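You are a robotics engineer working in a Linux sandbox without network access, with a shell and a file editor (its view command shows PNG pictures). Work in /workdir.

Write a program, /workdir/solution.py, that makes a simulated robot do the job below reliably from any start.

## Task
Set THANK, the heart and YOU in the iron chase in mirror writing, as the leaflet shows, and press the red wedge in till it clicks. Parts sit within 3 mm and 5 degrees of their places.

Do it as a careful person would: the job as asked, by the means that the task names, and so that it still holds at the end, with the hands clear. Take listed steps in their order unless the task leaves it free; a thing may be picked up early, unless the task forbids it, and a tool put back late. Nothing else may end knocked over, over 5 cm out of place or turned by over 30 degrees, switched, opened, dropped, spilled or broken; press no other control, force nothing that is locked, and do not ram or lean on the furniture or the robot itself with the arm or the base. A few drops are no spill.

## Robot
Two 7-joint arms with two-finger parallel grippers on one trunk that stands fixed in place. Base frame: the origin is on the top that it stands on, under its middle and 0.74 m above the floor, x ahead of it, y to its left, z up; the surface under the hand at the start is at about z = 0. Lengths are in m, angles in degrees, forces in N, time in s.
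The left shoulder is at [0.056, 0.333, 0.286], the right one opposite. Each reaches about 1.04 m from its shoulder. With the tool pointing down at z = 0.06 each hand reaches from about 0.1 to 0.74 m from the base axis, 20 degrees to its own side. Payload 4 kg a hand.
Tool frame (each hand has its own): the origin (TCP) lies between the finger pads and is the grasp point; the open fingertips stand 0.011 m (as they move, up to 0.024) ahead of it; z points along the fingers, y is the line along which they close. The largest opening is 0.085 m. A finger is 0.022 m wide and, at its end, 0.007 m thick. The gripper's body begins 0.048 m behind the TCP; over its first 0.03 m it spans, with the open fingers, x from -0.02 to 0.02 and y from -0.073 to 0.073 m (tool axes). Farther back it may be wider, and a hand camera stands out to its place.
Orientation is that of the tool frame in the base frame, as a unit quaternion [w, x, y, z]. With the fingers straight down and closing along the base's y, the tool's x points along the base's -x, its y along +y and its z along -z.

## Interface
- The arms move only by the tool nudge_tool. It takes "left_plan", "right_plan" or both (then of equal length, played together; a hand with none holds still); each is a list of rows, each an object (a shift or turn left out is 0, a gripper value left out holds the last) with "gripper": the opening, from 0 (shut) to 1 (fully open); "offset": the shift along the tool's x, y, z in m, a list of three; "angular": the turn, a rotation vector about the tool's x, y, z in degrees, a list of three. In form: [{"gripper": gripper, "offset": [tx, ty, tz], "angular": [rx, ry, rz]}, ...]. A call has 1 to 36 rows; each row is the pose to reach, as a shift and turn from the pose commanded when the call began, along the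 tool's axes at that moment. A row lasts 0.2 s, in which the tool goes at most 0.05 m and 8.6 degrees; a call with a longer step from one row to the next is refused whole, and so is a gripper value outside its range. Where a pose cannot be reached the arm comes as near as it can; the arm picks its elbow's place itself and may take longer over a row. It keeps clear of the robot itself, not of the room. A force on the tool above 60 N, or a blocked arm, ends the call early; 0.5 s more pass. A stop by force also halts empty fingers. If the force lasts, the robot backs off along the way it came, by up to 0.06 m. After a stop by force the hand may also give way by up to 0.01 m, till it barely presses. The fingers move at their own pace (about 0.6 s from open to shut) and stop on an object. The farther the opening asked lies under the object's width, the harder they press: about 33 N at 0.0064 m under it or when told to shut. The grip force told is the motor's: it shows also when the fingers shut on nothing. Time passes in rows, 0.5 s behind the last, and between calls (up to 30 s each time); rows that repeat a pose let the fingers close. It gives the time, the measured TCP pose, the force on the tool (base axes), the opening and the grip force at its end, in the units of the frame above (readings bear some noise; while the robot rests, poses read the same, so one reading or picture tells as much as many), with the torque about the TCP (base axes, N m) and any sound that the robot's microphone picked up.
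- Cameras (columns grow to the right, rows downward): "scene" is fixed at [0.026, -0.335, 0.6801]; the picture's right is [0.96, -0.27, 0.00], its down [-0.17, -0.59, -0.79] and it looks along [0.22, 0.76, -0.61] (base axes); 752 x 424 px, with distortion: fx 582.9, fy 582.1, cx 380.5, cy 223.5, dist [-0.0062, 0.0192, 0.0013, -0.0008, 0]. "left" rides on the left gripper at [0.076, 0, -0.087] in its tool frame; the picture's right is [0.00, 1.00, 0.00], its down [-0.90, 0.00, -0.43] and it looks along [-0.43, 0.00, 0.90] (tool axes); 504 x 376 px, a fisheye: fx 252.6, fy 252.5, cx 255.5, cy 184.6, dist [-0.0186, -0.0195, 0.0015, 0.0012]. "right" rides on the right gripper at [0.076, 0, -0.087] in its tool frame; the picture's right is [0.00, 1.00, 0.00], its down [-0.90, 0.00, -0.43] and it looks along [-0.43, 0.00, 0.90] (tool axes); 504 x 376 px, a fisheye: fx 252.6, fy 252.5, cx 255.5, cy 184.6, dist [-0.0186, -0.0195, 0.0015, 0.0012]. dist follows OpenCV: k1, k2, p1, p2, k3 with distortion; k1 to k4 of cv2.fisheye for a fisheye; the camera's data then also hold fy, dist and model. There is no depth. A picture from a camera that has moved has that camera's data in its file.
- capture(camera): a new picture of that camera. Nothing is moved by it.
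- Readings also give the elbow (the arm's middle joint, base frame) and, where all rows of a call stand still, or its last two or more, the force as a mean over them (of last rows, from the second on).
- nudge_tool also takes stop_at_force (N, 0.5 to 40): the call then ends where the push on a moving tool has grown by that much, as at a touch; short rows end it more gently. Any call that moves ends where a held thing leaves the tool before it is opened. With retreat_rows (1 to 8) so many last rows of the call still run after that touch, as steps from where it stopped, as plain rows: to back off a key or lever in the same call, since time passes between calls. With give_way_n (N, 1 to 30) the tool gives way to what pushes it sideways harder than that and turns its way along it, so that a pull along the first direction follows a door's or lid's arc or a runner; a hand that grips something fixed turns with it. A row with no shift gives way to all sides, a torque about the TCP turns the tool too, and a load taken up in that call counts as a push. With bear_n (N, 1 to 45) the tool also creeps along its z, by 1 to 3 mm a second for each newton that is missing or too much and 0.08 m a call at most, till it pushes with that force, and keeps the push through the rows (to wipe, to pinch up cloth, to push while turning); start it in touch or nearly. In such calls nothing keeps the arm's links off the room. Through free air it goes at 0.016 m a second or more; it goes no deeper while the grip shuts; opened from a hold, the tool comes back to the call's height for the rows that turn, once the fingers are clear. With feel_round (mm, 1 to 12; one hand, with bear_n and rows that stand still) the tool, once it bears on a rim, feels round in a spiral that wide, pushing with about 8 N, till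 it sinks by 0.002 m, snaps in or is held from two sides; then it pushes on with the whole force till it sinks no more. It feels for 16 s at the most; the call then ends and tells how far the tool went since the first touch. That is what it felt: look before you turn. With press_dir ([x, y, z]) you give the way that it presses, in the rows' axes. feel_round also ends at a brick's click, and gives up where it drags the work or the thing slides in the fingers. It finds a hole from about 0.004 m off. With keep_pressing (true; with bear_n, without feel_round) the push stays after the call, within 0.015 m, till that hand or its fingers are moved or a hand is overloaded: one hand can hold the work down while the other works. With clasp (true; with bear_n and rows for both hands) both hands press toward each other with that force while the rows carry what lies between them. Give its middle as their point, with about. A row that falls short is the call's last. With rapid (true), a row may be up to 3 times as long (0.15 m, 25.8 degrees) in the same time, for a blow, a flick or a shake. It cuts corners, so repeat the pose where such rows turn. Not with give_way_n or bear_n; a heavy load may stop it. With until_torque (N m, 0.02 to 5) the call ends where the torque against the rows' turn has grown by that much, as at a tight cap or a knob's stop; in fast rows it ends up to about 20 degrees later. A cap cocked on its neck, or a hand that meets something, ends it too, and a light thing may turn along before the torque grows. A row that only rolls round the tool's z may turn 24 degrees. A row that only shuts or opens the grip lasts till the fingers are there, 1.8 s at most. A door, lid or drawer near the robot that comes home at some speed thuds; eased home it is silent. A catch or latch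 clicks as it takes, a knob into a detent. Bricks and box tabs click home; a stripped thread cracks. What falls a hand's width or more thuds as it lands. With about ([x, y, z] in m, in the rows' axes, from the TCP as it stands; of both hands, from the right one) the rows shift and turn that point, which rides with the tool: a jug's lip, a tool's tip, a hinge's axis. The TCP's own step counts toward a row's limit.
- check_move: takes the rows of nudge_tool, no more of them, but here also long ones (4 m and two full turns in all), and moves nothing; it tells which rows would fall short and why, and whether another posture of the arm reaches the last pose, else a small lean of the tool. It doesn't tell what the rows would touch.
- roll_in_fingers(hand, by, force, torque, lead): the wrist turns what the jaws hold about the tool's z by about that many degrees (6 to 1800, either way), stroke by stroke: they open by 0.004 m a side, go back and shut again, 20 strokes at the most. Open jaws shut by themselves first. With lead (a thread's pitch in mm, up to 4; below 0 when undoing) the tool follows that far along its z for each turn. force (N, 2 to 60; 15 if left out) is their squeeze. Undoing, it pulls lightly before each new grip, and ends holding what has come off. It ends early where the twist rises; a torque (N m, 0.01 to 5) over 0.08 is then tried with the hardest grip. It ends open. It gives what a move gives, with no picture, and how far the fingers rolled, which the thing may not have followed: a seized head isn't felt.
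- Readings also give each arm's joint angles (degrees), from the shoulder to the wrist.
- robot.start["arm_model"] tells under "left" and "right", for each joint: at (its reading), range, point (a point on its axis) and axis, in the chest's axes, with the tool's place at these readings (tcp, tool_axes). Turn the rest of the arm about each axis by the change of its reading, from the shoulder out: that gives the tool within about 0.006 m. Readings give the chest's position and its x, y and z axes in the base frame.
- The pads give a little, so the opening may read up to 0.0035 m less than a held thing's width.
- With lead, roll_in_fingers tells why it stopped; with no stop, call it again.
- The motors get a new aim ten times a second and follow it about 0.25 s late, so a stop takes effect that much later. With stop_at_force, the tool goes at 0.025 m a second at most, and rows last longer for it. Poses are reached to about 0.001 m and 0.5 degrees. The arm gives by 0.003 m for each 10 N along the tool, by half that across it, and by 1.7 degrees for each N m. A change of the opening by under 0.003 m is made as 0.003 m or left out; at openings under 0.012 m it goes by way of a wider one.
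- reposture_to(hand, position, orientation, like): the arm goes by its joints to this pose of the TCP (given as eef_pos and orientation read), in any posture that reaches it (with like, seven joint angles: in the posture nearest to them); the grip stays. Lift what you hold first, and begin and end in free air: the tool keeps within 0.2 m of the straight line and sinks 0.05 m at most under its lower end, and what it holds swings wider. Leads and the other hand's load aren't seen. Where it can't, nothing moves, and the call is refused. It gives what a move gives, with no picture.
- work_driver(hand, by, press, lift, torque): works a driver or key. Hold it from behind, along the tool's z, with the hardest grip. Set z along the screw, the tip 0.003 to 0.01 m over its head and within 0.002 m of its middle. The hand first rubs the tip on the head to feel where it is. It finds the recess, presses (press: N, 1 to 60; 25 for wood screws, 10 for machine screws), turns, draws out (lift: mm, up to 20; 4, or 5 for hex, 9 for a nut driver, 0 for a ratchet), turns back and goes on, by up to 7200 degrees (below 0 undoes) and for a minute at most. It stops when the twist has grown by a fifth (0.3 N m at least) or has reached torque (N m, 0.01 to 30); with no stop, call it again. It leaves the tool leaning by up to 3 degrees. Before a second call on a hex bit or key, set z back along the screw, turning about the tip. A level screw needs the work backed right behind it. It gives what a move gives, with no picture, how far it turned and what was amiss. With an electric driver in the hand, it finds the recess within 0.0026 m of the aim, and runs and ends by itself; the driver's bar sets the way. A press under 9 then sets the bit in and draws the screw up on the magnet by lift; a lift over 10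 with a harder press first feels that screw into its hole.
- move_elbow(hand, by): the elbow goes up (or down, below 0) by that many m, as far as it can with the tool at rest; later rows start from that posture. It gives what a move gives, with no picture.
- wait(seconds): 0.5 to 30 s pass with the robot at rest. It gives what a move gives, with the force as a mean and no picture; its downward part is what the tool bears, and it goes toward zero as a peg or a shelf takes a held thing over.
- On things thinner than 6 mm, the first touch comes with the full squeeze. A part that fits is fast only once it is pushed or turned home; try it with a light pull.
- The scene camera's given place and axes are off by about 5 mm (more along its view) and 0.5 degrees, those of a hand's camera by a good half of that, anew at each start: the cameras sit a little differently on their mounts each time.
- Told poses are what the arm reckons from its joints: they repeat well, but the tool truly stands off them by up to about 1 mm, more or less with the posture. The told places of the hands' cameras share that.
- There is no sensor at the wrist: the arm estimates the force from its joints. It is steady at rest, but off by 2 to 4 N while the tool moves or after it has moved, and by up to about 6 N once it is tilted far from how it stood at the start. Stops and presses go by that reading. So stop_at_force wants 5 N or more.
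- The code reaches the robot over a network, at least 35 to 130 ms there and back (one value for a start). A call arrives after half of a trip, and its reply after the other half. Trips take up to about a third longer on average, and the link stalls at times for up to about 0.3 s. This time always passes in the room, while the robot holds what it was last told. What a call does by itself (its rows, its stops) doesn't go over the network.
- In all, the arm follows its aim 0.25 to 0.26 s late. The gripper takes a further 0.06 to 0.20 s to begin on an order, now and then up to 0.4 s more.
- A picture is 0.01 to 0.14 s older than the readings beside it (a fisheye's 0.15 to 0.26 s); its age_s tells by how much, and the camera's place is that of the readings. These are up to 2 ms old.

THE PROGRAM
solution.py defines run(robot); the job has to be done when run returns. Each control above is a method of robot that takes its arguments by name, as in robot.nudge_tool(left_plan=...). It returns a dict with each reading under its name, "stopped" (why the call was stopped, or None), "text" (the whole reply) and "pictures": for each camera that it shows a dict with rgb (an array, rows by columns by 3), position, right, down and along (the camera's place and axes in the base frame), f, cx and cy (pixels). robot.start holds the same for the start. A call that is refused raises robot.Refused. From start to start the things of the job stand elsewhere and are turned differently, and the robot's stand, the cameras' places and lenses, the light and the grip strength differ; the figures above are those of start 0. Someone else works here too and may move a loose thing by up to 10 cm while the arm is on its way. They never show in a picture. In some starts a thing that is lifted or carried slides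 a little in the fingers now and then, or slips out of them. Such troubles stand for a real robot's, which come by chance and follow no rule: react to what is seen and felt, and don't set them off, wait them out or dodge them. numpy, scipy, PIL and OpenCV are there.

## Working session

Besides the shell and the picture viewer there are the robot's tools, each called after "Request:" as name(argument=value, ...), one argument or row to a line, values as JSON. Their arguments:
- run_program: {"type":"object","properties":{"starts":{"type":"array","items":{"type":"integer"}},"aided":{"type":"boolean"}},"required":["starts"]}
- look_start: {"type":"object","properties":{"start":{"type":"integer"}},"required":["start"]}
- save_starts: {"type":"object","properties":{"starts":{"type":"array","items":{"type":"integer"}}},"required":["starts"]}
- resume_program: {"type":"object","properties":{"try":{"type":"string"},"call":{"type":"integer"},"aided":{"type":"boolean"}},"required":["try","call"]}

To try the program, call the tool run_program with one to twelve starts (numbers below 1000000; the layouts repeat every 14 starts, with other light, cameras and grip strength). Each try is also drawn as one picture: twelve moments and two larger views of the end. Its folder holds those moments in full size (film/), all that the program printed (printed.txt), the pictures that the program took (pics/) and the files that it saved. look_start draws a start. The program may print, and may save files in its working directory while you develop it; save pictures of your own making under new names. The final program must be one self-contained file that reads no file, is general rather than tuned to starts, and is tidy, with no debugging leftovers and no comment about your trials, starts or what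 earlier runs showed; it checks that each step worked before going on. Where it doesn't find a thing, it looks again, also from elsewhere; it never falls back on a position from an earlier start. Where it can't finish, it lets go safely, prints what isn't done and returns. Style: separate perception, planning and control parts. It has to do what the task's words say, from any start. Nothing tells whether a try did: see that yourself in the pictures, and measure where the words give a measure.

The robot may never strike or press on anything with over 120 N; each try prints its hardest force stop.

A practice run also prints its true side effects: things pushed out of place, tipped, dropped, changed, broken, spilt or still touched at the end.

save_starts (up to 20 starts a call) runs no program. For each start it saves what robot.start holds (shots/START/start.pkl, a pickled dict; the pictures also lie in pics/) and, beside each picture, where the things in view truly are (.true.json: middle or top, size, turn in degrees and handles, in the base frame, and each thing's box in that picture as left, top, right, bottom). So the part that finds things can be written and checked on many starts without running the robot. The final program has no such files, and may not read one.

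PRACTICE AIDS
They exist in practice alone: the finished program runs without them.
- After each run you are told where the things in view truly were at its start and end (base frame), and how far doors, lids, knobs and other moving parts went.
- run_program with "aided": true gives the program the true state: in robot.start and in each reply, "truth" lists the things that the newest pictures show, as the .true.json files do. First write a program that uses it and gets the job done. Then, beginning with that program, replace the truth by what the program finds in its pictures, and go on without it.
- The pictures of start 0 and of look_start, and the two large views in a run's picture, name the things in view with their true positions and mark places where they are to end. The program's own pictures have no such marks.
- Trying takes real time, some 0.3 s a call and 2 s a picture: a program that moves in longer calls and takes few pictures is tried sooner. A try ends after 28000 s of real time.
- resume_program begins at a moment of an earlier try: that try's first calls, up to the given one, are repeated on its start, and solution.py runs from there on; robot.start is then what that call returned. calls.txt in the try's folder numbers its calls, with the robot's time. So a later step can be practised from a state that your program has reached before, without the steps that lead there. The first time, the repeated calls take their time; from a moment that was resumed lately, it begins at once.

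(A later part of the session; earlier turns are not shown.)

```bash
cd /workdir && sed -n 1290,1700p solution.py
```

```text
@dataclass(eq=False)
class Grasp:
    tool: Pose  # in the piece's frame
    width: float
    cost: float
    sets: bool  # whether the piece can be set in the chase with it


def grasp_of(shape, closing, approach, tip, cost, sets=False):
    width = round(2 * np.abs(closing) @ shape.half, 4)
    R = np.stack([np.cross(closing, approach), closing, approach], axis=1)
    return Grasp(Pose(tip - approach * tip_advance(width), R), width, cost, sets)


def grasps_round(shape, axes, degrees_apart, extra_cost):
    """Grasps that close along one of the three axes, from all round it and to three depths."""
    for axis, sign, angle in itertools.product(range(3), (-1, 1), np.arange(0, 360, degrees_apart) * DEG):
        approach = turn(axes[axis] * angle) @ axes[axis - 1]
        middle, on_face = shape.middle * (axis != 2), 0.4 * (axis == 2 and shape.face.size > 0)
        for reach, cost in ((4 * MM, 0), (0, 0.08), (-3.5 * MM, 0.25)):
            yield grasp_of(shape, sign * axes[axis], approach, middle + reach * approach, cost + on_face + extra_cost)


@lru_cache(maxsize=None)
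def grasps_of(shape):
    """The usual grasps of a shape, with those that leave room for the rim and the neighbour in the chase."""
    grasps, shoulder = list(grasps_round(shape, np.eye(3), 15, 0)), shape.half[2] + 2 * shape.middle[2]
    for sign, tilt, neighbour in itertools.product((-1, 1), np.arange(-18, 25, 6) * DEG, (-1, 1)):
        slope = np.array([math.cos(tilt), 0, -math.sin(tilt)]) * PAD_HALF_WIDTH
        x = shape.half[0] - 1.2 * MM - slope[0] - max(0, SETTING_DEPTH * math.tan(tilt))
        tip = np.array([neighbour * x, 0, shoulder - SETTING_DEPTH + abs(slope[2])])
        approach = -np.array([neighbour * math.sin(tilt), 0, math.cos(tilt)])
        cost = 0.1 + abs(tilt) * (0.6 if tilt > 0 else 1.5)
        grasps.append(grasp_of(shape, np.array([0, sign, 0]), approach, tip, cost, sets=True))
    return grasps


def tight_grasps(scene, piece):
    """For a piece in a tight spot, the best of more finely spaced grasps, of which some close a little askew."""
    grasps = [grasp for skew, cost in ((0, 0.3), (-14 * DEG, 1), (14 * DEG, 1))
              for grasp in grasps_round(piece.fit.shape, turn(piece.fit.pose.R[2] * skew), 5, cost)]
    costs = grasp_costs(grasps, [piece.fit.pose], obstacles(scene, piece), piece.failures)[0].min(axis=1)
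    return [grasps[index] for index in np.argsort(costs)[:30]]


def grasping_parts(width):
    """The open hand with a margin round its far parts, and the shut pads."""
    hand = hand_boxes(width + FINGER_ROOM)
    return hand[:6] + [box.grown(3 * MM) for box in hand[6:]] + gripper_boxes(width)[:2]


def laden_parts(opening, load):
    """The hand and its load, if it has one, as boxes along the tool's axes."""
    return hand_boxes(opening) + ([Box(Pose(load.pose.p), np.abs(load.pose.R) @ load.shape.half)] if load else [])


def grasp_costs(grasps, places, things, failures):
    """What each grasp costs each arm at each of some places close together; infinite where it can't be made."""
    (p, R), (offset, turned) = stacked(places), stacked([grasp.tool for grasp in grasps])
    things = [box for box in things if box.distance(p[0]) < 0.21 or box.corners()[:, 2].max() > 60 * MM]
    things.append(TRUNK_LEDGE.moved(Pose(-UP * CARRY_HEIGHT)))  # the hand must not come up under it
    p, R = p[:, None] + np.einsum("pij,gj->pgi", R, offset), R[:, None] @ turned
    tilt, widths = np.arccos(np.clip(-R[..., 2, 2], -1, 1)), np.array([grasp.width for grasp in grasps])
    costs = np.full((*tilt.shape, len(SIDES)), np.inf)
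    for width in np.unique(widths):
        which = (tilt < MOST_TILT) & (widths == width)
        gap = clearance(p[which], R[which], grasping_parts(width), things)
        cost = np.where(gap > LEAST_GAP, 0.5 * ramp(-gap, -5 * MM, 0), np.inf) + 0.4 * ramp(tilt[which], 0.2, 1)
        costs[which] = cost[:, None] + np.stack([np.maximum(strain(side, p[which], R[which]), strain(
            side, p[which] + UP * 45 * MM, R[which])) for side in SIDES], axis=1)
    for tool in failures:
        costs[(np.linalg.norm(p - tool.p, axis=-1) < 8 * MM) & (np.linalg.norm(R - tool.R, axis=(-2, -1)) < 0.25)] += 1
    return costs + np.array([grasp.cost for grasp in grasps])[:, None]


def free_spots(scene, piece):
    """A few points on the mat, well apart, with the most room round them."""
    points = ground_grid(scene.board.shifted(UP * BOARD_TOP), BOARD_HALF - 30 * MM, 15 * MM).reshape(-1, 3)
    low = [other.fit.box for other in scene.others(piece)] + chase_boxes(scene.chase)
    tall = ROBOT_BOXES + [leaflet_box(scene.leaflet)]
    room = np.min([box.distance(points) for box in low] + [0.6 * box.distance(points) for box in tall], axis=0)
    away = np.linalg.norm(points - piece.fit.pose.p, axis=1)
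    room = np.where(room > 30 * MM, np.minimum(room, 65 * MM) - 0.01 * away, 0)
    spots = []
    while len(spots) < 7 and room.max() > 0:
        spots.append(points[room.argmax()])
        room[np.linalg.norm(points - spots[-1], axis=1) < 85 * MM] = 0
    return spots


@dataclass
class Step:
    side: str
    grasp: Grasp
    place: Fit


class Routes:
    """The ways of getting a piece into its slot: at once, or by putting it down and taking it anew on the way."""

    def __init__(self, scene, piece, more_grasps, may_turn_over=True):
        self.scene, self.piece, self.may_turn_over = scene, piece, may_turn_over
        self.shape, self.grasps = piece.fit.shape, grasps_of(piece.fit.shape) + more_grasps

    def costs(self, poses, things):
        return grasp_costs(self.grasps, poses, things, self.piece.failures)

    @cached_property
    def slots(self):
        """The piece's poses in its slot, and the costs of setting it so."""
        poses = Fit(self.shape, self.scene.slot(self.shape.name if self.shape.name in LINE else LINE[0])).twins()
        slot = Box(poses[0], self.shape.half)
        things = [box for box in obstacles(self.scene, self.piece) if slot.distance(box.pose.p) > 60 * MM
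                  or box.half.max() > 20 * MM]
        neighbour = Box(slot.pose * Pose((slot.half[0] + 10 * MM, 0, 0)), (10 * MM, *slot.half[1:]))
        costs = self.costs(poses, things + [neighbour])
        costs[:, [not grasp.sets for grasp in self.grasps]] = np.inf
        return [Fit(self.shape, pose, level=CHASE_FLOOR) for pose in poses], costs

    @cached_property
    def stages(self):
        """Poses on free spots, and the costs of putting the piece there and of all the moves that are then left."""
        turns = [about_z(yaw * DEG) @ R for R in CUBE_TURNS for yaw in (0, 30, 60)]
        things, poses, costs = obstacles(self.scene, self.piece), [], [self.slots[1][:0]]
        for spot in free_spots(self.scene, self.piece):
            poses += [laid_flat(self.shape, Pose(spot, R), BOARD_TOP) for R in turns]
            costs.append(self.costs(poses[-len(turns):], things))
        costs, left = np.concatenate(costs), np.full(len(poses), 20.0)
        for _ in range(4):
            onward = np.concatenate([self.slots[1], costs + left[:, None, None]]).min(axis=0)
            left = np.minimum(left, 1 + (costs + onward).min(axis=(1, 2)))
        left += [0.5 * np.linalg.norm(pose.p - self.piece.fit.pose.p) for pose in poses]
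        return [Fit(self.shape, pose, level=BOARD_TOP) for pose in poses], costs + left[:, None, None]

    def cheapest_first(self, places, costs):
        for index in np.argsort(costs, axis=None)[:np.isfinite(costs).sum()]:
            place, *rest = np.unravel_index(index, costs.shape)
            if self.may_turn_over or places[place].pose.R[2] @ self.piece.fit.pose.R[2] > 0.7:
                yield places[place], *rest

    def steps(self, may_set):
        """The next steps that there are, those into the slot first."""
        picking = self.costs([self.piece.fit.pose], obstacles(self.scene, self.piece))[0]
        for kind in ("slots", "stages")[0 if may_set else 1:]:
            places, costs = getattr(self, kind)
            for place, grasp, side in self.cheapest_first(places, costs + picking):
                yield Step(SIDES[side], self.grasps[grasp], place)

    def stages_for(self, step):
        """Free places at which the piece can be put down, once it is held as that step has it."""
        places, costs = self.stages
        for place, in self.cheapest_first(places, costs[:, self.grasps.index(step.grasp), SIDES.index(step.side)]):
            yield place


def in_the_way(scene, piece):
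    """The pieces that lie in the piece's slot or where the fingers have to be to set it."""
    slot, earlier = Box(scene.slot(piece.name), piece.fit.shape.half), LINE[:LINE.index(piece.name)]
    return [other for other in scene.others(piece) if not (other.name in earlier and scene.is_set(other))
            and slot.distance(other.fit.pose.to_world(other.fit.shape.skin)).min() < 16 * MM]


def crowding(scene, piece):
    """The loose pieces that may keep the fingers from a piece, the nearest first."""
    gaps = {other: np.linalg.norm(other.fit.pose.p - piece.fit.pose.p) for other in scene.others(piece)}
    return sorted((other for other in gaps if gaps[other] < 55 * MM and not scene.is_set(other)), key=gaps.get)


def raised(tool, box):
    """The tool pose straight above this one at which a piece held as this box is carried."""
    return tool.shifted(UP * max(CARRY_HEIGHT - box.corners()[:, 2].min(), 35 * MM))


def backed_off(tool):
    """The tool pose from which open fingers slide down over a piece without moving across it."""
    way = unit(UP - tool.R[:, 1] * tool.R[2, 1])
    return tool.shifted(way * 45 * MM)


def pressing_poses(scene, wedge):
    """Arms and tool poses whose shut fingertips stand on the middle of the wedge, the easiest first.
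    The tool leans only so that both fingers bear alike."""
    top, options = scene.slot(wedge.name) * Pose((-MM, 0, wedge.fit.shape.half[2])), []
    for tilt, roll in itertools.product(np.arange(-24, 25, 3) * DEG, np.arange(0, 360, 30) * DEG):
        R = top.R @ about_z(roll) @ turn((0, tilt, 0)) @ TOOL_DOWN
        corners = CORNERS * (PAD_HALF_WIDTH, 7 * MM, 0) @ R.T + tip_advance(0) * R[:, 2]
        tool = Pose(top.p - corners[corners[:, 2] < corners[:, 2].min() + 0.1 * MM].mean(axis=0), R)
        if clearance(*stacked([tool]), hand_boxes(0), obstacles(scene, wedge))[0] > 2 * MM:
            options += [(float(strain(side, tool.p, tool.R)) + abs(tilt), side, tool) for side in SIDES]
    return [(side, tool) for cost, side, tool in sorted(options, key=lambda option: option[0]) if cost < np.inf]


# ======================================================================================================
# Control: one arm
# ======================================================================================================


class Arm:
    """Moves one hand and takes its pictures. Rows count from the commanded pose, so that is kept as aim."""

    def __init__(self, robot, side):
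        self.robot, self.side, self.reply = robot, side, robot.start
        self.bias = np.zeros(9)  # see View
        self.aim, self.opening = self.pose, self.width
        self.load = None  # the fit of what the fingers hold, in the tool frame
        self.entry_aside = 0.0  # how far off the channel's measured middle its pieces have gone in
        self.heard = ""

    def reading(self, name):
        return self.reply[f"{self.side}_{name}"]

    @property
    def pose(self):
        w, x, y, z = self.reading("orientation")
        return Pose(self.reading("eef_pos"), Rotation.from_quat((x, y, z, w)).as_matrix()).shifted(self.bias[6:])

    @property
    def width(self):
        return self.reading("gripper_width")

    @property
    def force(self):
        return np.array(self.reading("ft_force"))

    @property
    def parts(self):
        return laden_parts(self.width, self.load)

    def rows(self, poses):
        rows, spin = [], np.zeros(3)
        for pose in poses:
            short = turn_vector(self.aim.R.T @ pose.R)
            spin = min(short, short - 2 * math.pi * unit(short), key=lambda way: np.linalg.norm(way - spin))
            rows.append({"offset": self.aim.to_local(pose.p).tolist(), "angular": (spin / DEG).tolist(),
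                         "gripper": float(np.clip(self.opening / FULL_OPENING, 0, 1))})
        return rows

    def follow(self, waypoints, step=ROW_SHIFT, rest=0, **options):
        """Goes through the waypoints in straight lines, then rests for some rows. Tells whether it arrived."""
        poses = [self.aim]
        for end in waypoints:
            start = poses[-1]
            shift, spin = end.p - start.p, turn_vector(start.R.T @ end.R)
            count = max(1, math.ceil(np.linalg.norm(shift) / step), math.ceil(np.linalg.norm(spin) / ROW_TURN))
            poses += [Pose(start.p + shift * t, start.R @ turn(spin * t)) for t in np.arange(1, count + 1) / count]
        poses = poses[1:] + poses[-1:] * rest
        while poses:
            count = next((i for i, pose in enumerate(poses) if i == 36 or pose.angle_to(self.aim) > 170 * DEG),
                         len(poses))
            part, poses = poses[:count], poses[count:]
            self.reply = self.robot.nudge_tool(**{f"{self.side}_plan": self.rows(part)}, **options)
            self.heard += str(self.reply.get("heard", ""))
            if self.reply["stopped"] or "out of reach" in self.reply["text"]:
                self.aim = self.pose
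                return False
            self.aim = part[-1]
        return True

    def settle_at(self, pose):
        """From rest close by, goes to the pose as measured rather than as commanded."""
        self.aim = self.pose
        return self.follow([pose], rest=1)

    def feel_to(self, pose, force=7):
        """Goes straight to the pose unless it touches something first. Tells how far short of it that leaves it."""
        self.follow([pose], step=5 * MM, stop_at_force=force)
        return np.linalg.norm(self.pose.p - pose.p)

    def can_follow(self, *legs):
        """Asks the robot whether it would get along these lists of poses without meeting a limit or itself."""
        poses = [leg[i] for leg in legs
                 for i in np.unique(np.linspace(len(leg) - 1, 0, 36 // len(legs)).round().astype(int))]
        reply = self.robot.check_move(**{f"{self.side}_plan": self.rows(poses)})
        return "every row is in reach" in reply["text"]

    def set_opening(self, opening):
        if abs(opening - self.opening) > MM:
            self.opening = opening
            self.follow([self.aim])

    def view_of(self, picture):
        return View(picture, self.bias, [box.moved(self.pose) for box in gripper_boxes(self.width)],
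                    [self.load.box.grown(2 * MM).moved(self.pose)] if self.load else [])

    def look(self):
        return self.view_of(self.robot.capture(camera=self.side)["pictures"][self.side])


# ======================================================================================================
# Control: handling the pieces
# ======================================================================================================

ENTRY_GAP = 2.5 * MM  # a letter goes down this far from its neighbour and is then slid up to it
ENTRY_TRIES = np.array([0, 1, -1, 2, -2, 3, -3]) * 0.7 * MM  # sideways, while it lands on the rim
CHANNEL_DEPTH = CHASE_RIM - CHASE_FLOOR
PRESS_STEP, MOST_PRESS = 1.3 * MM, 48.0
SIDEWAYS_GIVE = 0.15 * MM  # for each newton


class Upset(Exception):
    """Something went otherwise than planned; the job goes on from what is then seen."""


class Stuck(Exception):
    """The job can't be finished."""


class Hands:
    """Both arms, of which one works while the other rests."""

    def __init__(self, robot):
        self.arms = {side: Arm(robot, side) for side in SIDES}
        self.arm, self.scene = self.arms["right"], None
        self.held, self.step = None, None  # the piece in the fingers, and the step with which it was taken up

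    def way_to(self, end, *onward):
        """A way that is clear of the scene and that the robot can follow, together with any legs after it."""
        ways = clear_ways(self.arm.side, self.arm.aim, end, self.arm.parts, obstacles(self.scene))
        return next((way for way in ways if self.arm.can_follow(way, *onward)), None)

    def go(self, way, rest=3):
        arrived = self.arm.follow(way, rest=rest)
        self.check_hold()
        if not arrived:
            raise Upset("the arm was stopped on its way")

    def travel(self, pose):
        way = self.way_to(pose)
        if way:
            self.go(way)
        return bool(way)

    def rise(self):
        """Takes the hand straight up, clear of the pieces."""
        lowest = min(box.moved(self.arm.pose).corners()[:, 2].min() for box in self.arm.parts)
        if lowest < CARRY_HEIGHT - 5 * MM:
            self.arm.follow([self.arm.aim.shifted(UP * (CARRY_HEIGHT - lowest))], step=15 * MM)

    def park(self):
        resting = from_heading(self.arm.side, *RESTING[self.arm.side])
        if not near(self.arm.aim, resting, 10 * MM, 5 * DEG) and not self.travel(resting):
            self.arm.follow([self.arm.aim.shifted(UP * 0.1)])
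            self.travel(resting)

    def use(self, side):
        if side != self.arm.side:
            self.park()
            self.arm = self.arms[side]
        return self.arm

    def view_from(self, point, direction, distance, leeway, sides=SIDES):
        """A picture of the point from about that direction; None if no hand gets there."""
        sides = sorted((side for side in sides if side == self.arm.side or not self.held), key=self.arm.side.__ne__)
        for side, pose in viewpoints(point, direction, distance, leeway, obstacles(self.scene), sides)[:12]:
            self.use(side)
            if self.travel(pose):
                return self.arm.look()
        return None

    def take_in(self, view, looked_at=None):
        if self.scene.chase_gone(view):
            self.lose_chase()
        return self.scene.take_in(view, looked_at)

    def look(self):
        view = self.arm.look()
        self.take_in(view)
        return view

    def confirm(self, piece):
        """Looks at the piece under the hand. Tells whether it is as it was thought to be."""
        return self.take_in(self.arm.look(), piece)

    def lose_chase(self):
        self.scene.surveyed = False
        raise Upset("the chase isn't where it was")

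    def check_hold(self):
        if self.held and self.arm.width < self.arm.opening + 3 * MM:
            self.scene.last_seen[self.held.name] = np.r_[self.arm.pose.to_world(self.arm.load.pose.p)[:2], 20 * MM]
            name, self.held, self.arm.load = self.held.name, None, None
            raise Upset(f"{name} slipped out of the fingers")

    def first_possible(self, piece, steps):
        """The first of the steps whose moves the robot can all make, and the way to its start."""
        unreachable = set()
        for step in itertools.islice((step for step in steps if (step.side, step.grasp) not in unreachable), 60):
            arm = self.use(step.side)
            arm.set_opening(step.grasp.width + FINGER_ROOM)
            tool, down = piece.fit.pose * step.grasp.tool, step.place.pose * step.grasp.tool
            way = self.way_to(backed_off(tool), [tool])
            parts = laden_parts(step.grasp.width, Fit(piece.fit.shape, step.grasp.tool.inverse()))
            lifted = raised(tool, piece.fit.box)
            carries = clear_ways(step.side, lifted, raised(down, step.place.box), parts, obstacles(self.scene, piece))
            if not way:
                unreachable.add((step.side, step.grasp))
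            elif any(arm.can_follow(way + [tool], [lifted, *carry, down]) for carry in itertools.islice(carries, 2)):
                return step, way
        return None, None

    def pick(self, piece, step, way):
        """Takes the piece up, unless a look from just above it shows it otherwise than thought. Tells if it's held."""
        arm, scene, grasp, was_set = self.arm, self.scene, step.grasp, self.scene.is_set(piece)
        self.go(way)
        if not self.confirm(piece) or scene.is_set(piece) != was_set:
            return False
        tool = piece.fit.pose * grasp.tool
        if clearance(*stacked([tool]), grasping_parts(grasp.width), obstacles(scene, piece))[0] < -1.5 * MM:
            return False
        arm.settle_at(backed_off(tool))
        short = arm.feel_to(tool)
```

```bash
cd /workdir && sed -n 1700,2090p solution.py
```

```text
        short = arm.feel_to(tool)
        if short > 2.5 * MM:
            short = arm.feel_to(tool, 10)
        if short < 2.5 * MM:
            arm.settle_at(tool)
            arm.set_opening(grasp.width - 10 * MM)
        if abs(arm.width - grasp.width) > (2.5 * MM if piece.read and grasp.sets else 7 * MM):
            arm.set_opening(grasp.width + FINGER_ROOM)
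            arm.follow([backed_off(tool)], step=15 * MM, rest=3)
            print(f"The grasp of {piece.name} missed.")
            piece.doubt([])
            self.confirm(piece)
            return False
        arm.opening = min(arm.opening, arm.width - 7 * MM)
        scene.remove(piece)
        for each in self.arms.values():
            each.heard = ""
        self.held, self.step, arm.load = piece, step, Fit(piece.fit.shape, grasp.tool.inverse())
        self.go([tool.shifted(UP * 10 * MM), raised(tool, piece.fit.box)], rest=0)
        return True

    def tool_for(self, pose):
        """The tool pose that puts the held piece at this pose."""
        return pose * self.arm.load.pose.inverse()

    def deliver(self, places):
        """Puts the held piece down at the first of the places where that works."""
        if not any(map(self.put, itertools.islice(filter(self.room_at, places), 25))):
            raise Stuck(f"there is nowhere to put {self.held.name} down")

    def put(self, place):
        return self.room_at(place) and self.travel(raised(self.tool_for(place.pose), place.box)) and self.lower(place)

    def room_at(self, place):
        tool, things = self.tool_for(place.pose), obstacles(self.scene)
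        free = place.level == CHASE_FLOOR or all(
            other.fit.box.distance(place.pose.p) > 22 * MM for other in self.scene.pieces)
        return free and clearance(*stacked([tool]), grasping_parts(self.step.grasp.width), things)[0] > -1.2 * MM

    def lower(self, place):
        """From above the place, checks that it is free, sets the piece down there and lets go."""
        arm, scene, piece, in_chase = self.arm, self.scene, self.held, place.level == CHASE_FLOOR
        view = self.look()
        if in_chase:
            if self.slid(view):
                return False
            if not scene.measure_chase([view]):
                self.lose_chase()
            slots = Fit(place.shape, scene.slot(piece.name)).twins()
            place = replace(place, pose=min(slots, key=place.pose.angle_to))
        if not self.room_at(place):
            return False
        if not (self.enter_channel(place) if in_chase else self.touch_down(place)):
            self.rise()
            self.check_hold()
            return False
        piece.read = piece.read and piece.upright
        piece.fit = replace(place, pose=laid_flat(place.shape, arm.pose * arm.load.pose, place.level))
        piece.views, piece.looks, piece.misses, piece.moves = [], [], 0, piece.moves + 1
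        scene.pieces.append(piece)
        self.let_go()
        self.confirm(piece)
        return True

    def slid(self, view):
        """Whether the held piece has slid in the fingers, and so has to be taken anew before it is set."""
        slid = self.held.slides < 4 and self.scene.has_slid(view, self.arm.pose, self.arm.load)
        self.held.slides += int(slid)
        return slid

    def let_go(self):
        arm = self.arm
        self.held = arm.load = None
        arm.set_opening(self.step.grasp.width + FINGER_ROOM)
        away = backed_off(arm.aim)
        arm.follow([arm.aim.shifted((away.p - arm.aim.p) / 3)], step=8 * MM)
        arm.follow([away], rest=3)

    def touch_down(self, place):
        """Lowers the held piece till it touches the mat. One that has slid touches early; that is felt twice."""
        tool = self.tool_for(place.pose)
        self.arm.settle_at(raised(tool, place.box))
        for force, early in ((6, 5 * MM), (10, 18 * MM)):
            self.arm.feel_to(tool.shifted(-UP * 2 * MM), force)
            self.check_hold()
            if self.arm.pose.p[2] < tool.p[2] + early:
                return True
        return False

    def enter_channel(self, place):
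        """Lowers the held piece to the chase's floor a little off its neighbour and slides it home."""
        arm, scene, name = self.arm, self.scene, self.held.name
        home, (along, across) = self.tool_for(place.pose), scene.chase.R.T[:2]
        gap = 0 if name == LINE[-1] else ENTRY_GAP
        for aside in arm.entry_aside + ENTRY_TRIES:
            entry = home.shifted(across * aside - along * gap)
            over_rim = entry.shifted(UP * (CHANNEL_DEPTH + 2.5 * MM))
            arm.settle_at(Pose((*entry.p[:2], max(arm.pose.p[2], over_rim.p[2])), entry.R))
            if arm.pose.p[2] < over_rim.p[2] + MM or arm.feel_to(over_rim) < 2 * MM:
                arm.settle_at(over_rim)
                arm.feel_to(entry, 6)
            self.check_hold()
            if 3 * MM < arm.pose.p[2] - entry.p[2] < 8 * MM:
                arm.feel_to(entry, 12)
                self.check_hold()
            height = arm.pose.p[2] - entry.p[2]
            if height < 6.5 * MM:
                arm.entry_aside = np.clip((arm.entry_aside + aside) / 2, -MM, MM)
                if gap:
                    arm.follow([arm.aim.shifted(along * ((home.p - arm.pose.p) @ along))], step=1.5 * MM, rest=1)
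                return True
            if gap and height > CHANNEL_DEPTH + 6 * MM:
                gap += 2.5 * MM
            arm.follow([arm.aim.shifted(UP * 3.5 * MM)], rest=2)
            if self.slid(arm.look()):
                break
        return False

    def press(self, wedge):
        """Presses the wedge down with shut fingertips, harder by steps, till it clicks."""
        for side, tool in pressing_poses(self.scene, wedge)[:12]:
            arm = self.use(side)
            arm.set_opening(0)
            above = tool.shifted(UP * 25 * MM)
            way = self.way_to(above, [tool])
            if way:
                break
        else:
            raise Stuck("the wedge can't be reached to press it")
        self.go(way)
        self.look()
        arm.settle_at(above)
        unloaded = arm.force
        for force in (7, 10):
            if arm.pose.p[2] > tool.p[2] + 3 * MM:
                arm.feel_to(tool, force)
        touching = arm.aim
        if arm.pose.p[2] < tool.p[2] + 9 * MM:
            self.bear_down(tool, unloaded)
        arm.follow([touching, touching.shifted(UP * 70 * MM)], step=12 * MM, rest=2)

    def bear_down(self, seated, unloaded):
        """Pushes down harder by steps till it clicks. Under load the arm would creep sideways, off the wedge,
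        so each step also takes back how far the fingertips have slid and how hard they strain sideways."""
        arm, tips = self.arm, (0, 0, tip_advance(0))
        for _ in range(60):
            load, off = arm.force - unloaded, arm.pose.to_world(tips) - seated.to_world(tips)
            if self.clicked or load[2] > MOST_PRESS or off[2] < -3 * MM or np.linalg.norm(off[:2]) > 6 * MM:
                return
            creep = (off - SIDEWAYS_GIVE * load) * (1, 1, 0)
            if not arm.follow([arm.aim.shifted(-UP * PRESS_STEP - 0.8 * creep)], rest=1):
                return

    @property
    def clicked(self):
        return any(word in arm.heard for arm in self.arms.values() for word in ("snap", "click"))

    def withdraw(self):
        """Leaves the hands empty and clear of the work; what is still held is lowered till it rests."""
        arm = self.arm
        if self.held:
            arm.feel_to(arm.pose.shifted(-UP * arm.load.box.moved(arm.pose).corners()[:, 2].min()))
            self.let_go()
        self.rise()
        if self.scene:
            self.park()


# ======================================================================================================
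# Control: the job
# ======================================================================================================

MOST_ACTIONS = 150


class Job:
    def __init__(self, robot):
        self.robot, self.hands = robot, Hands(robot)
        self.overviews = []
        self.surveys = self.searches = self.presses = 0
        self.stations = []  # those not yet visited in the present search
        self.proofread = False

    @property
    def scene(self):
        return self.hands.scene

    def do(self):
        for _ in range(MOST_ACTIONS):
            try:
                if self.next_action():
                    return
            except Upset as upset:
                print(f"Going on after a mishap: {upset}.")
                self.hands.rise()
        raise Stuck("it took too many tries")

    def next_action(self):
        """Does the next thing that the scene calls for. Tells whether the job is done."""
        scene, hands = self.scene, self.hands
        if scene is None:
            self.find_workplace()
        elif not scene.surveyed:
            self.survey()
        elif hands.held:
            hands.deliver(Routes(scene, hands.held, [hands.step.grasp]).stages_for(hands.step))
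        elif hands.clicked:
            self.inspect_line()
            if scene.still_to_set():
                raise Stuck("the locked line doesn't look right")
            return True
        elif scene.still_to_set():
            self.work_on(scene.still_to_set()[0])
        else:
            self.lock()
        return False

    def work_on(self, name):
        scene, last = self.scene, name == LINE[-1]
        piece, unread = scene.named(name), [piece for piece in scene.pieces if not piece.read]
        self.proofread = self.proofread and last
        if last and not self.proofread:
            self.inspect_line()
            self.proofread = True
        elif piece:
            self.searches, self.stations, scene.margin = 0, [], NEAR_BOARD
            self.bring(piece)
        elif name in scene.last_seen:
            self.look_at(scene.last_seen.pop(name), direction_of(scene.board.yaw, 10 * DEG), 0.22, 50 * DEG)
        elif unread:
            self.read(sorted(reversed(unread), key=lambda piece: piece.name != name))
        else:
            self.search(name)

    def find_workplace(self):
        """Finds the board and the leaflet, in the first pictures or else in more from high up."""
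        hands, views = self.hands, self.overviews
        views += [hands.arms[camera].view_of(picture) if camera in SIDES else View(picture)
                  for camera, picture in self.robot.start.get("pictures", {}).items()]
        board, more = find_board(views) if views else None, self.views_from_above()
        while board is None:
            views.append(next(more, None))
            if views[-1] is None:
                raise Stuck("the board wasn't found")
            board = find_board(views)
        hands.scene = Scene(board, find_leaflet(views, board))
        for side in SIDES:
            hands.use(side)

    def views_from_above(self):
        yield View(self.robot.capture(camera="scene")["pictures"]["scene"])
        for side, bearings in (("left", (30, -20, 65)), ("right", (60, 30, -30, 5))):
            arm = self.hands.arms[side]
            for bearing in bearings:
                way = swing_between(side, arm.aim, from_heading(side, bearing * DEG, 0.33, 0.36, 0, 0, 0))
                if arm.can_follow(way) and arm.follow(way, rest=3):
                    yield arm.look()

    def survey(self):
        """Goes over the board with both cameras, checks them against the mat and finds the chase and the pieces."""
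        hands, rough = self.hands, self.scene.board
        if self.surveys == 8:
            raise Stuck("the chase wasn't found")
        stations = survey_stations(rough, self.surveys)
        self.surveys += 1
        views = [view for side, share in (("left", stations[:2:-1]), ("right", stations[:6])) for station in share
                 if (view := hands.view_from(*station, 0.21, 50 * DEG, [side]))]
        board = views and (rough if hands.held else calibrate(views, rough, [arm.bias for arm in hands.arms.values()]))
        chase = board and find_chase(views, board)
        if chase:
            chase, _ = fit_chase(views, chase, [], (5, 4, 3, 2), 5 * MM)
            self.scene.start_over(board, find_leaflet(self.overviews + views, board), chase, views)

    def look_at(self, point, direction, distance, leeway, piece=None):
        view = self.hands.view_from(point, direction, distance, leeway)
        if view:
            self.hands.take_in(view, piece)
        return view

    def read(self, pieces):
        """Looks closer at one of the unread pieces; when looks don't help, moves one whose face is hidden."""
        for piece in pieces:
            direction = next_look(piece)
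            if direction is not None:
                piece.looks.append(direction)
                self.look_at(piece.fit.pose.p, direction, 0.155, 32 * DEG, piece)
                return
        for piece in pieces:
            if piece.upright and self.scene.named(piece.name) is None:
                piece.read = True
                return
        if not any(self.move(piece, may_set=False, may_turn_over=piece.facing_known or piece.moves > 0)
                   for piece in pieces if not piece.upright and not piece.given_up):
            self.scene.remove(pieces[0])

    def search(self, name):
        """Looks at one more place for a missing piece."""
        scene = self.scene
        if not self.stations:
            if self.searches == 3:
                raise Stuck(f"{name} wasn't found")
            self.searches += 1
            scene.margin += 20 * MM
            self.stations = survey_stations(scene.board, self.searches)
        self.stations.sort(key=lambda station: np.linalg.norm(station[0] - self.hands.arm.pose.p))
        self.look_at(*self.stations.pop(0), 0.21 + 0.02 * self.searches, 50 * DEG)
        if not self.stations and scene.named(name) is None:
            view = self.look_at(scene.slot(name).p, direction_of(scene.chase.yaw, 40 * DEG), 0.17, 45 * DEG)
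            if view:
                scene.try_slot(name, view)

    def bring(self, piece):
        """Moves a piece on towards its slot, after clearing away what lies there or keeps the fingers from it."""
        scene = self.scene
        if piece.given_up:
            raise Stuck(f"{piece.name} can't be {'taken up' if piece.misses else 'set'}")
        if self.clear_away(in_the_way(scene, piece)) or self.move(piece, may_set=piece.fit.level is not None):
            return
        piece.misses += 1
        if piece.misses == 1 or not self.clear_away(crowding(scene, piece)):
            piece.doubt(piece.views[-1:])

    def clear_away(self, pieces):
        """Moves one of these pieces aside; spare letters stay where they are. Tells whether there was one to try."""
        unread = [piece for piece in pieces if piece.upright and not piece.read]
        if unread:
            self.read(unread)
            return True
        return any(self.move(piece, may_set=False) for piece in pieces if not piece.spare and not piece.given_up)

    def move(self, piece, may_set, may_turn_over=True):
        """Makes the next step of a piece's way. Tells whether there was one to try."""
        hands, routes = self.hands, Routes(self.scene, piece, tight_grasps(self.scene, piece), may_turn_over)
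        step, way = hands.first_possible(piece, routes.steps(may_set))
        if step is None:
            return False
        tool, slides = piece.fit.pose * step.grasp.tool, piece.slides
        if not hands.pick(piece, step, way):
            piece.failures += [tool] * (piece.misses > 0)
            piece.misses += 1
        elif not hands.put(step.place):
            piece.failures += [step.place.pose * step.grasp.tool] * (piece.slides == slides)
            hands.deliver(routes.stages_for(step))
        return True

    def lock(self):
        """Presses the wedge in. When that has failed twice, takes it out so that it is read and set anew."""
        wedge = self.scene.named(LINE[-1])
        self.presses += 1
        if self.presses > 5:
            raise Stuck("the wedge doesn't click")
        if self.presses == 3 and self.move(wedge, may_set=False):
            wedge.doubt(wedge.views)
            self.proofread = False
        else:
            self.hands.press(wedge)
            if not self.hands.clicked:
                self.inspect_line()

    def inspect_line(self):
        """Reads and measures all that stands in the chase anew."""
        scene, direction = self.scene, direction_of(self.scene.chase.yaw + 150 * DEG, 10 * DEG)
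        views = list(filter(None, (self.look_at(scene.chase.to_world((x * MM, 0, 30 * MM)), direction, 0.17, 45 * DEG)
                                   for x in (70, 0, -70))))
        if views:
            scene.measure_chase(views)
            for piece in scene.in_chase():
                if piece in scene.pieces:
                    piece.views = list(views)
                    scene.identify(piece)

    def undone(self):
        missing = self.scene.still_to_set() if self.scene else LINE
        return [f"{name} isn't set" for name in missing] + ["the wedge hasn't clicked"] * (not self.hands.clicked)


def run(robot):
    job = Job(robot)
    try:
        job.do()
        print("The line is set and the wedge has clicked in.")
    except Exception as trouble:  # whatever it was, the hand still has to let go
        print(f"Stopped: {trouble}. Not done: {', '.join(job.undone()) or 'the last check'}.")
    try:
        job.hands.withdraw()
    except (Upset, robot.Refused) as trouble:
        print(f"The hand didn't get back to its resting place: {trouble}.")
```

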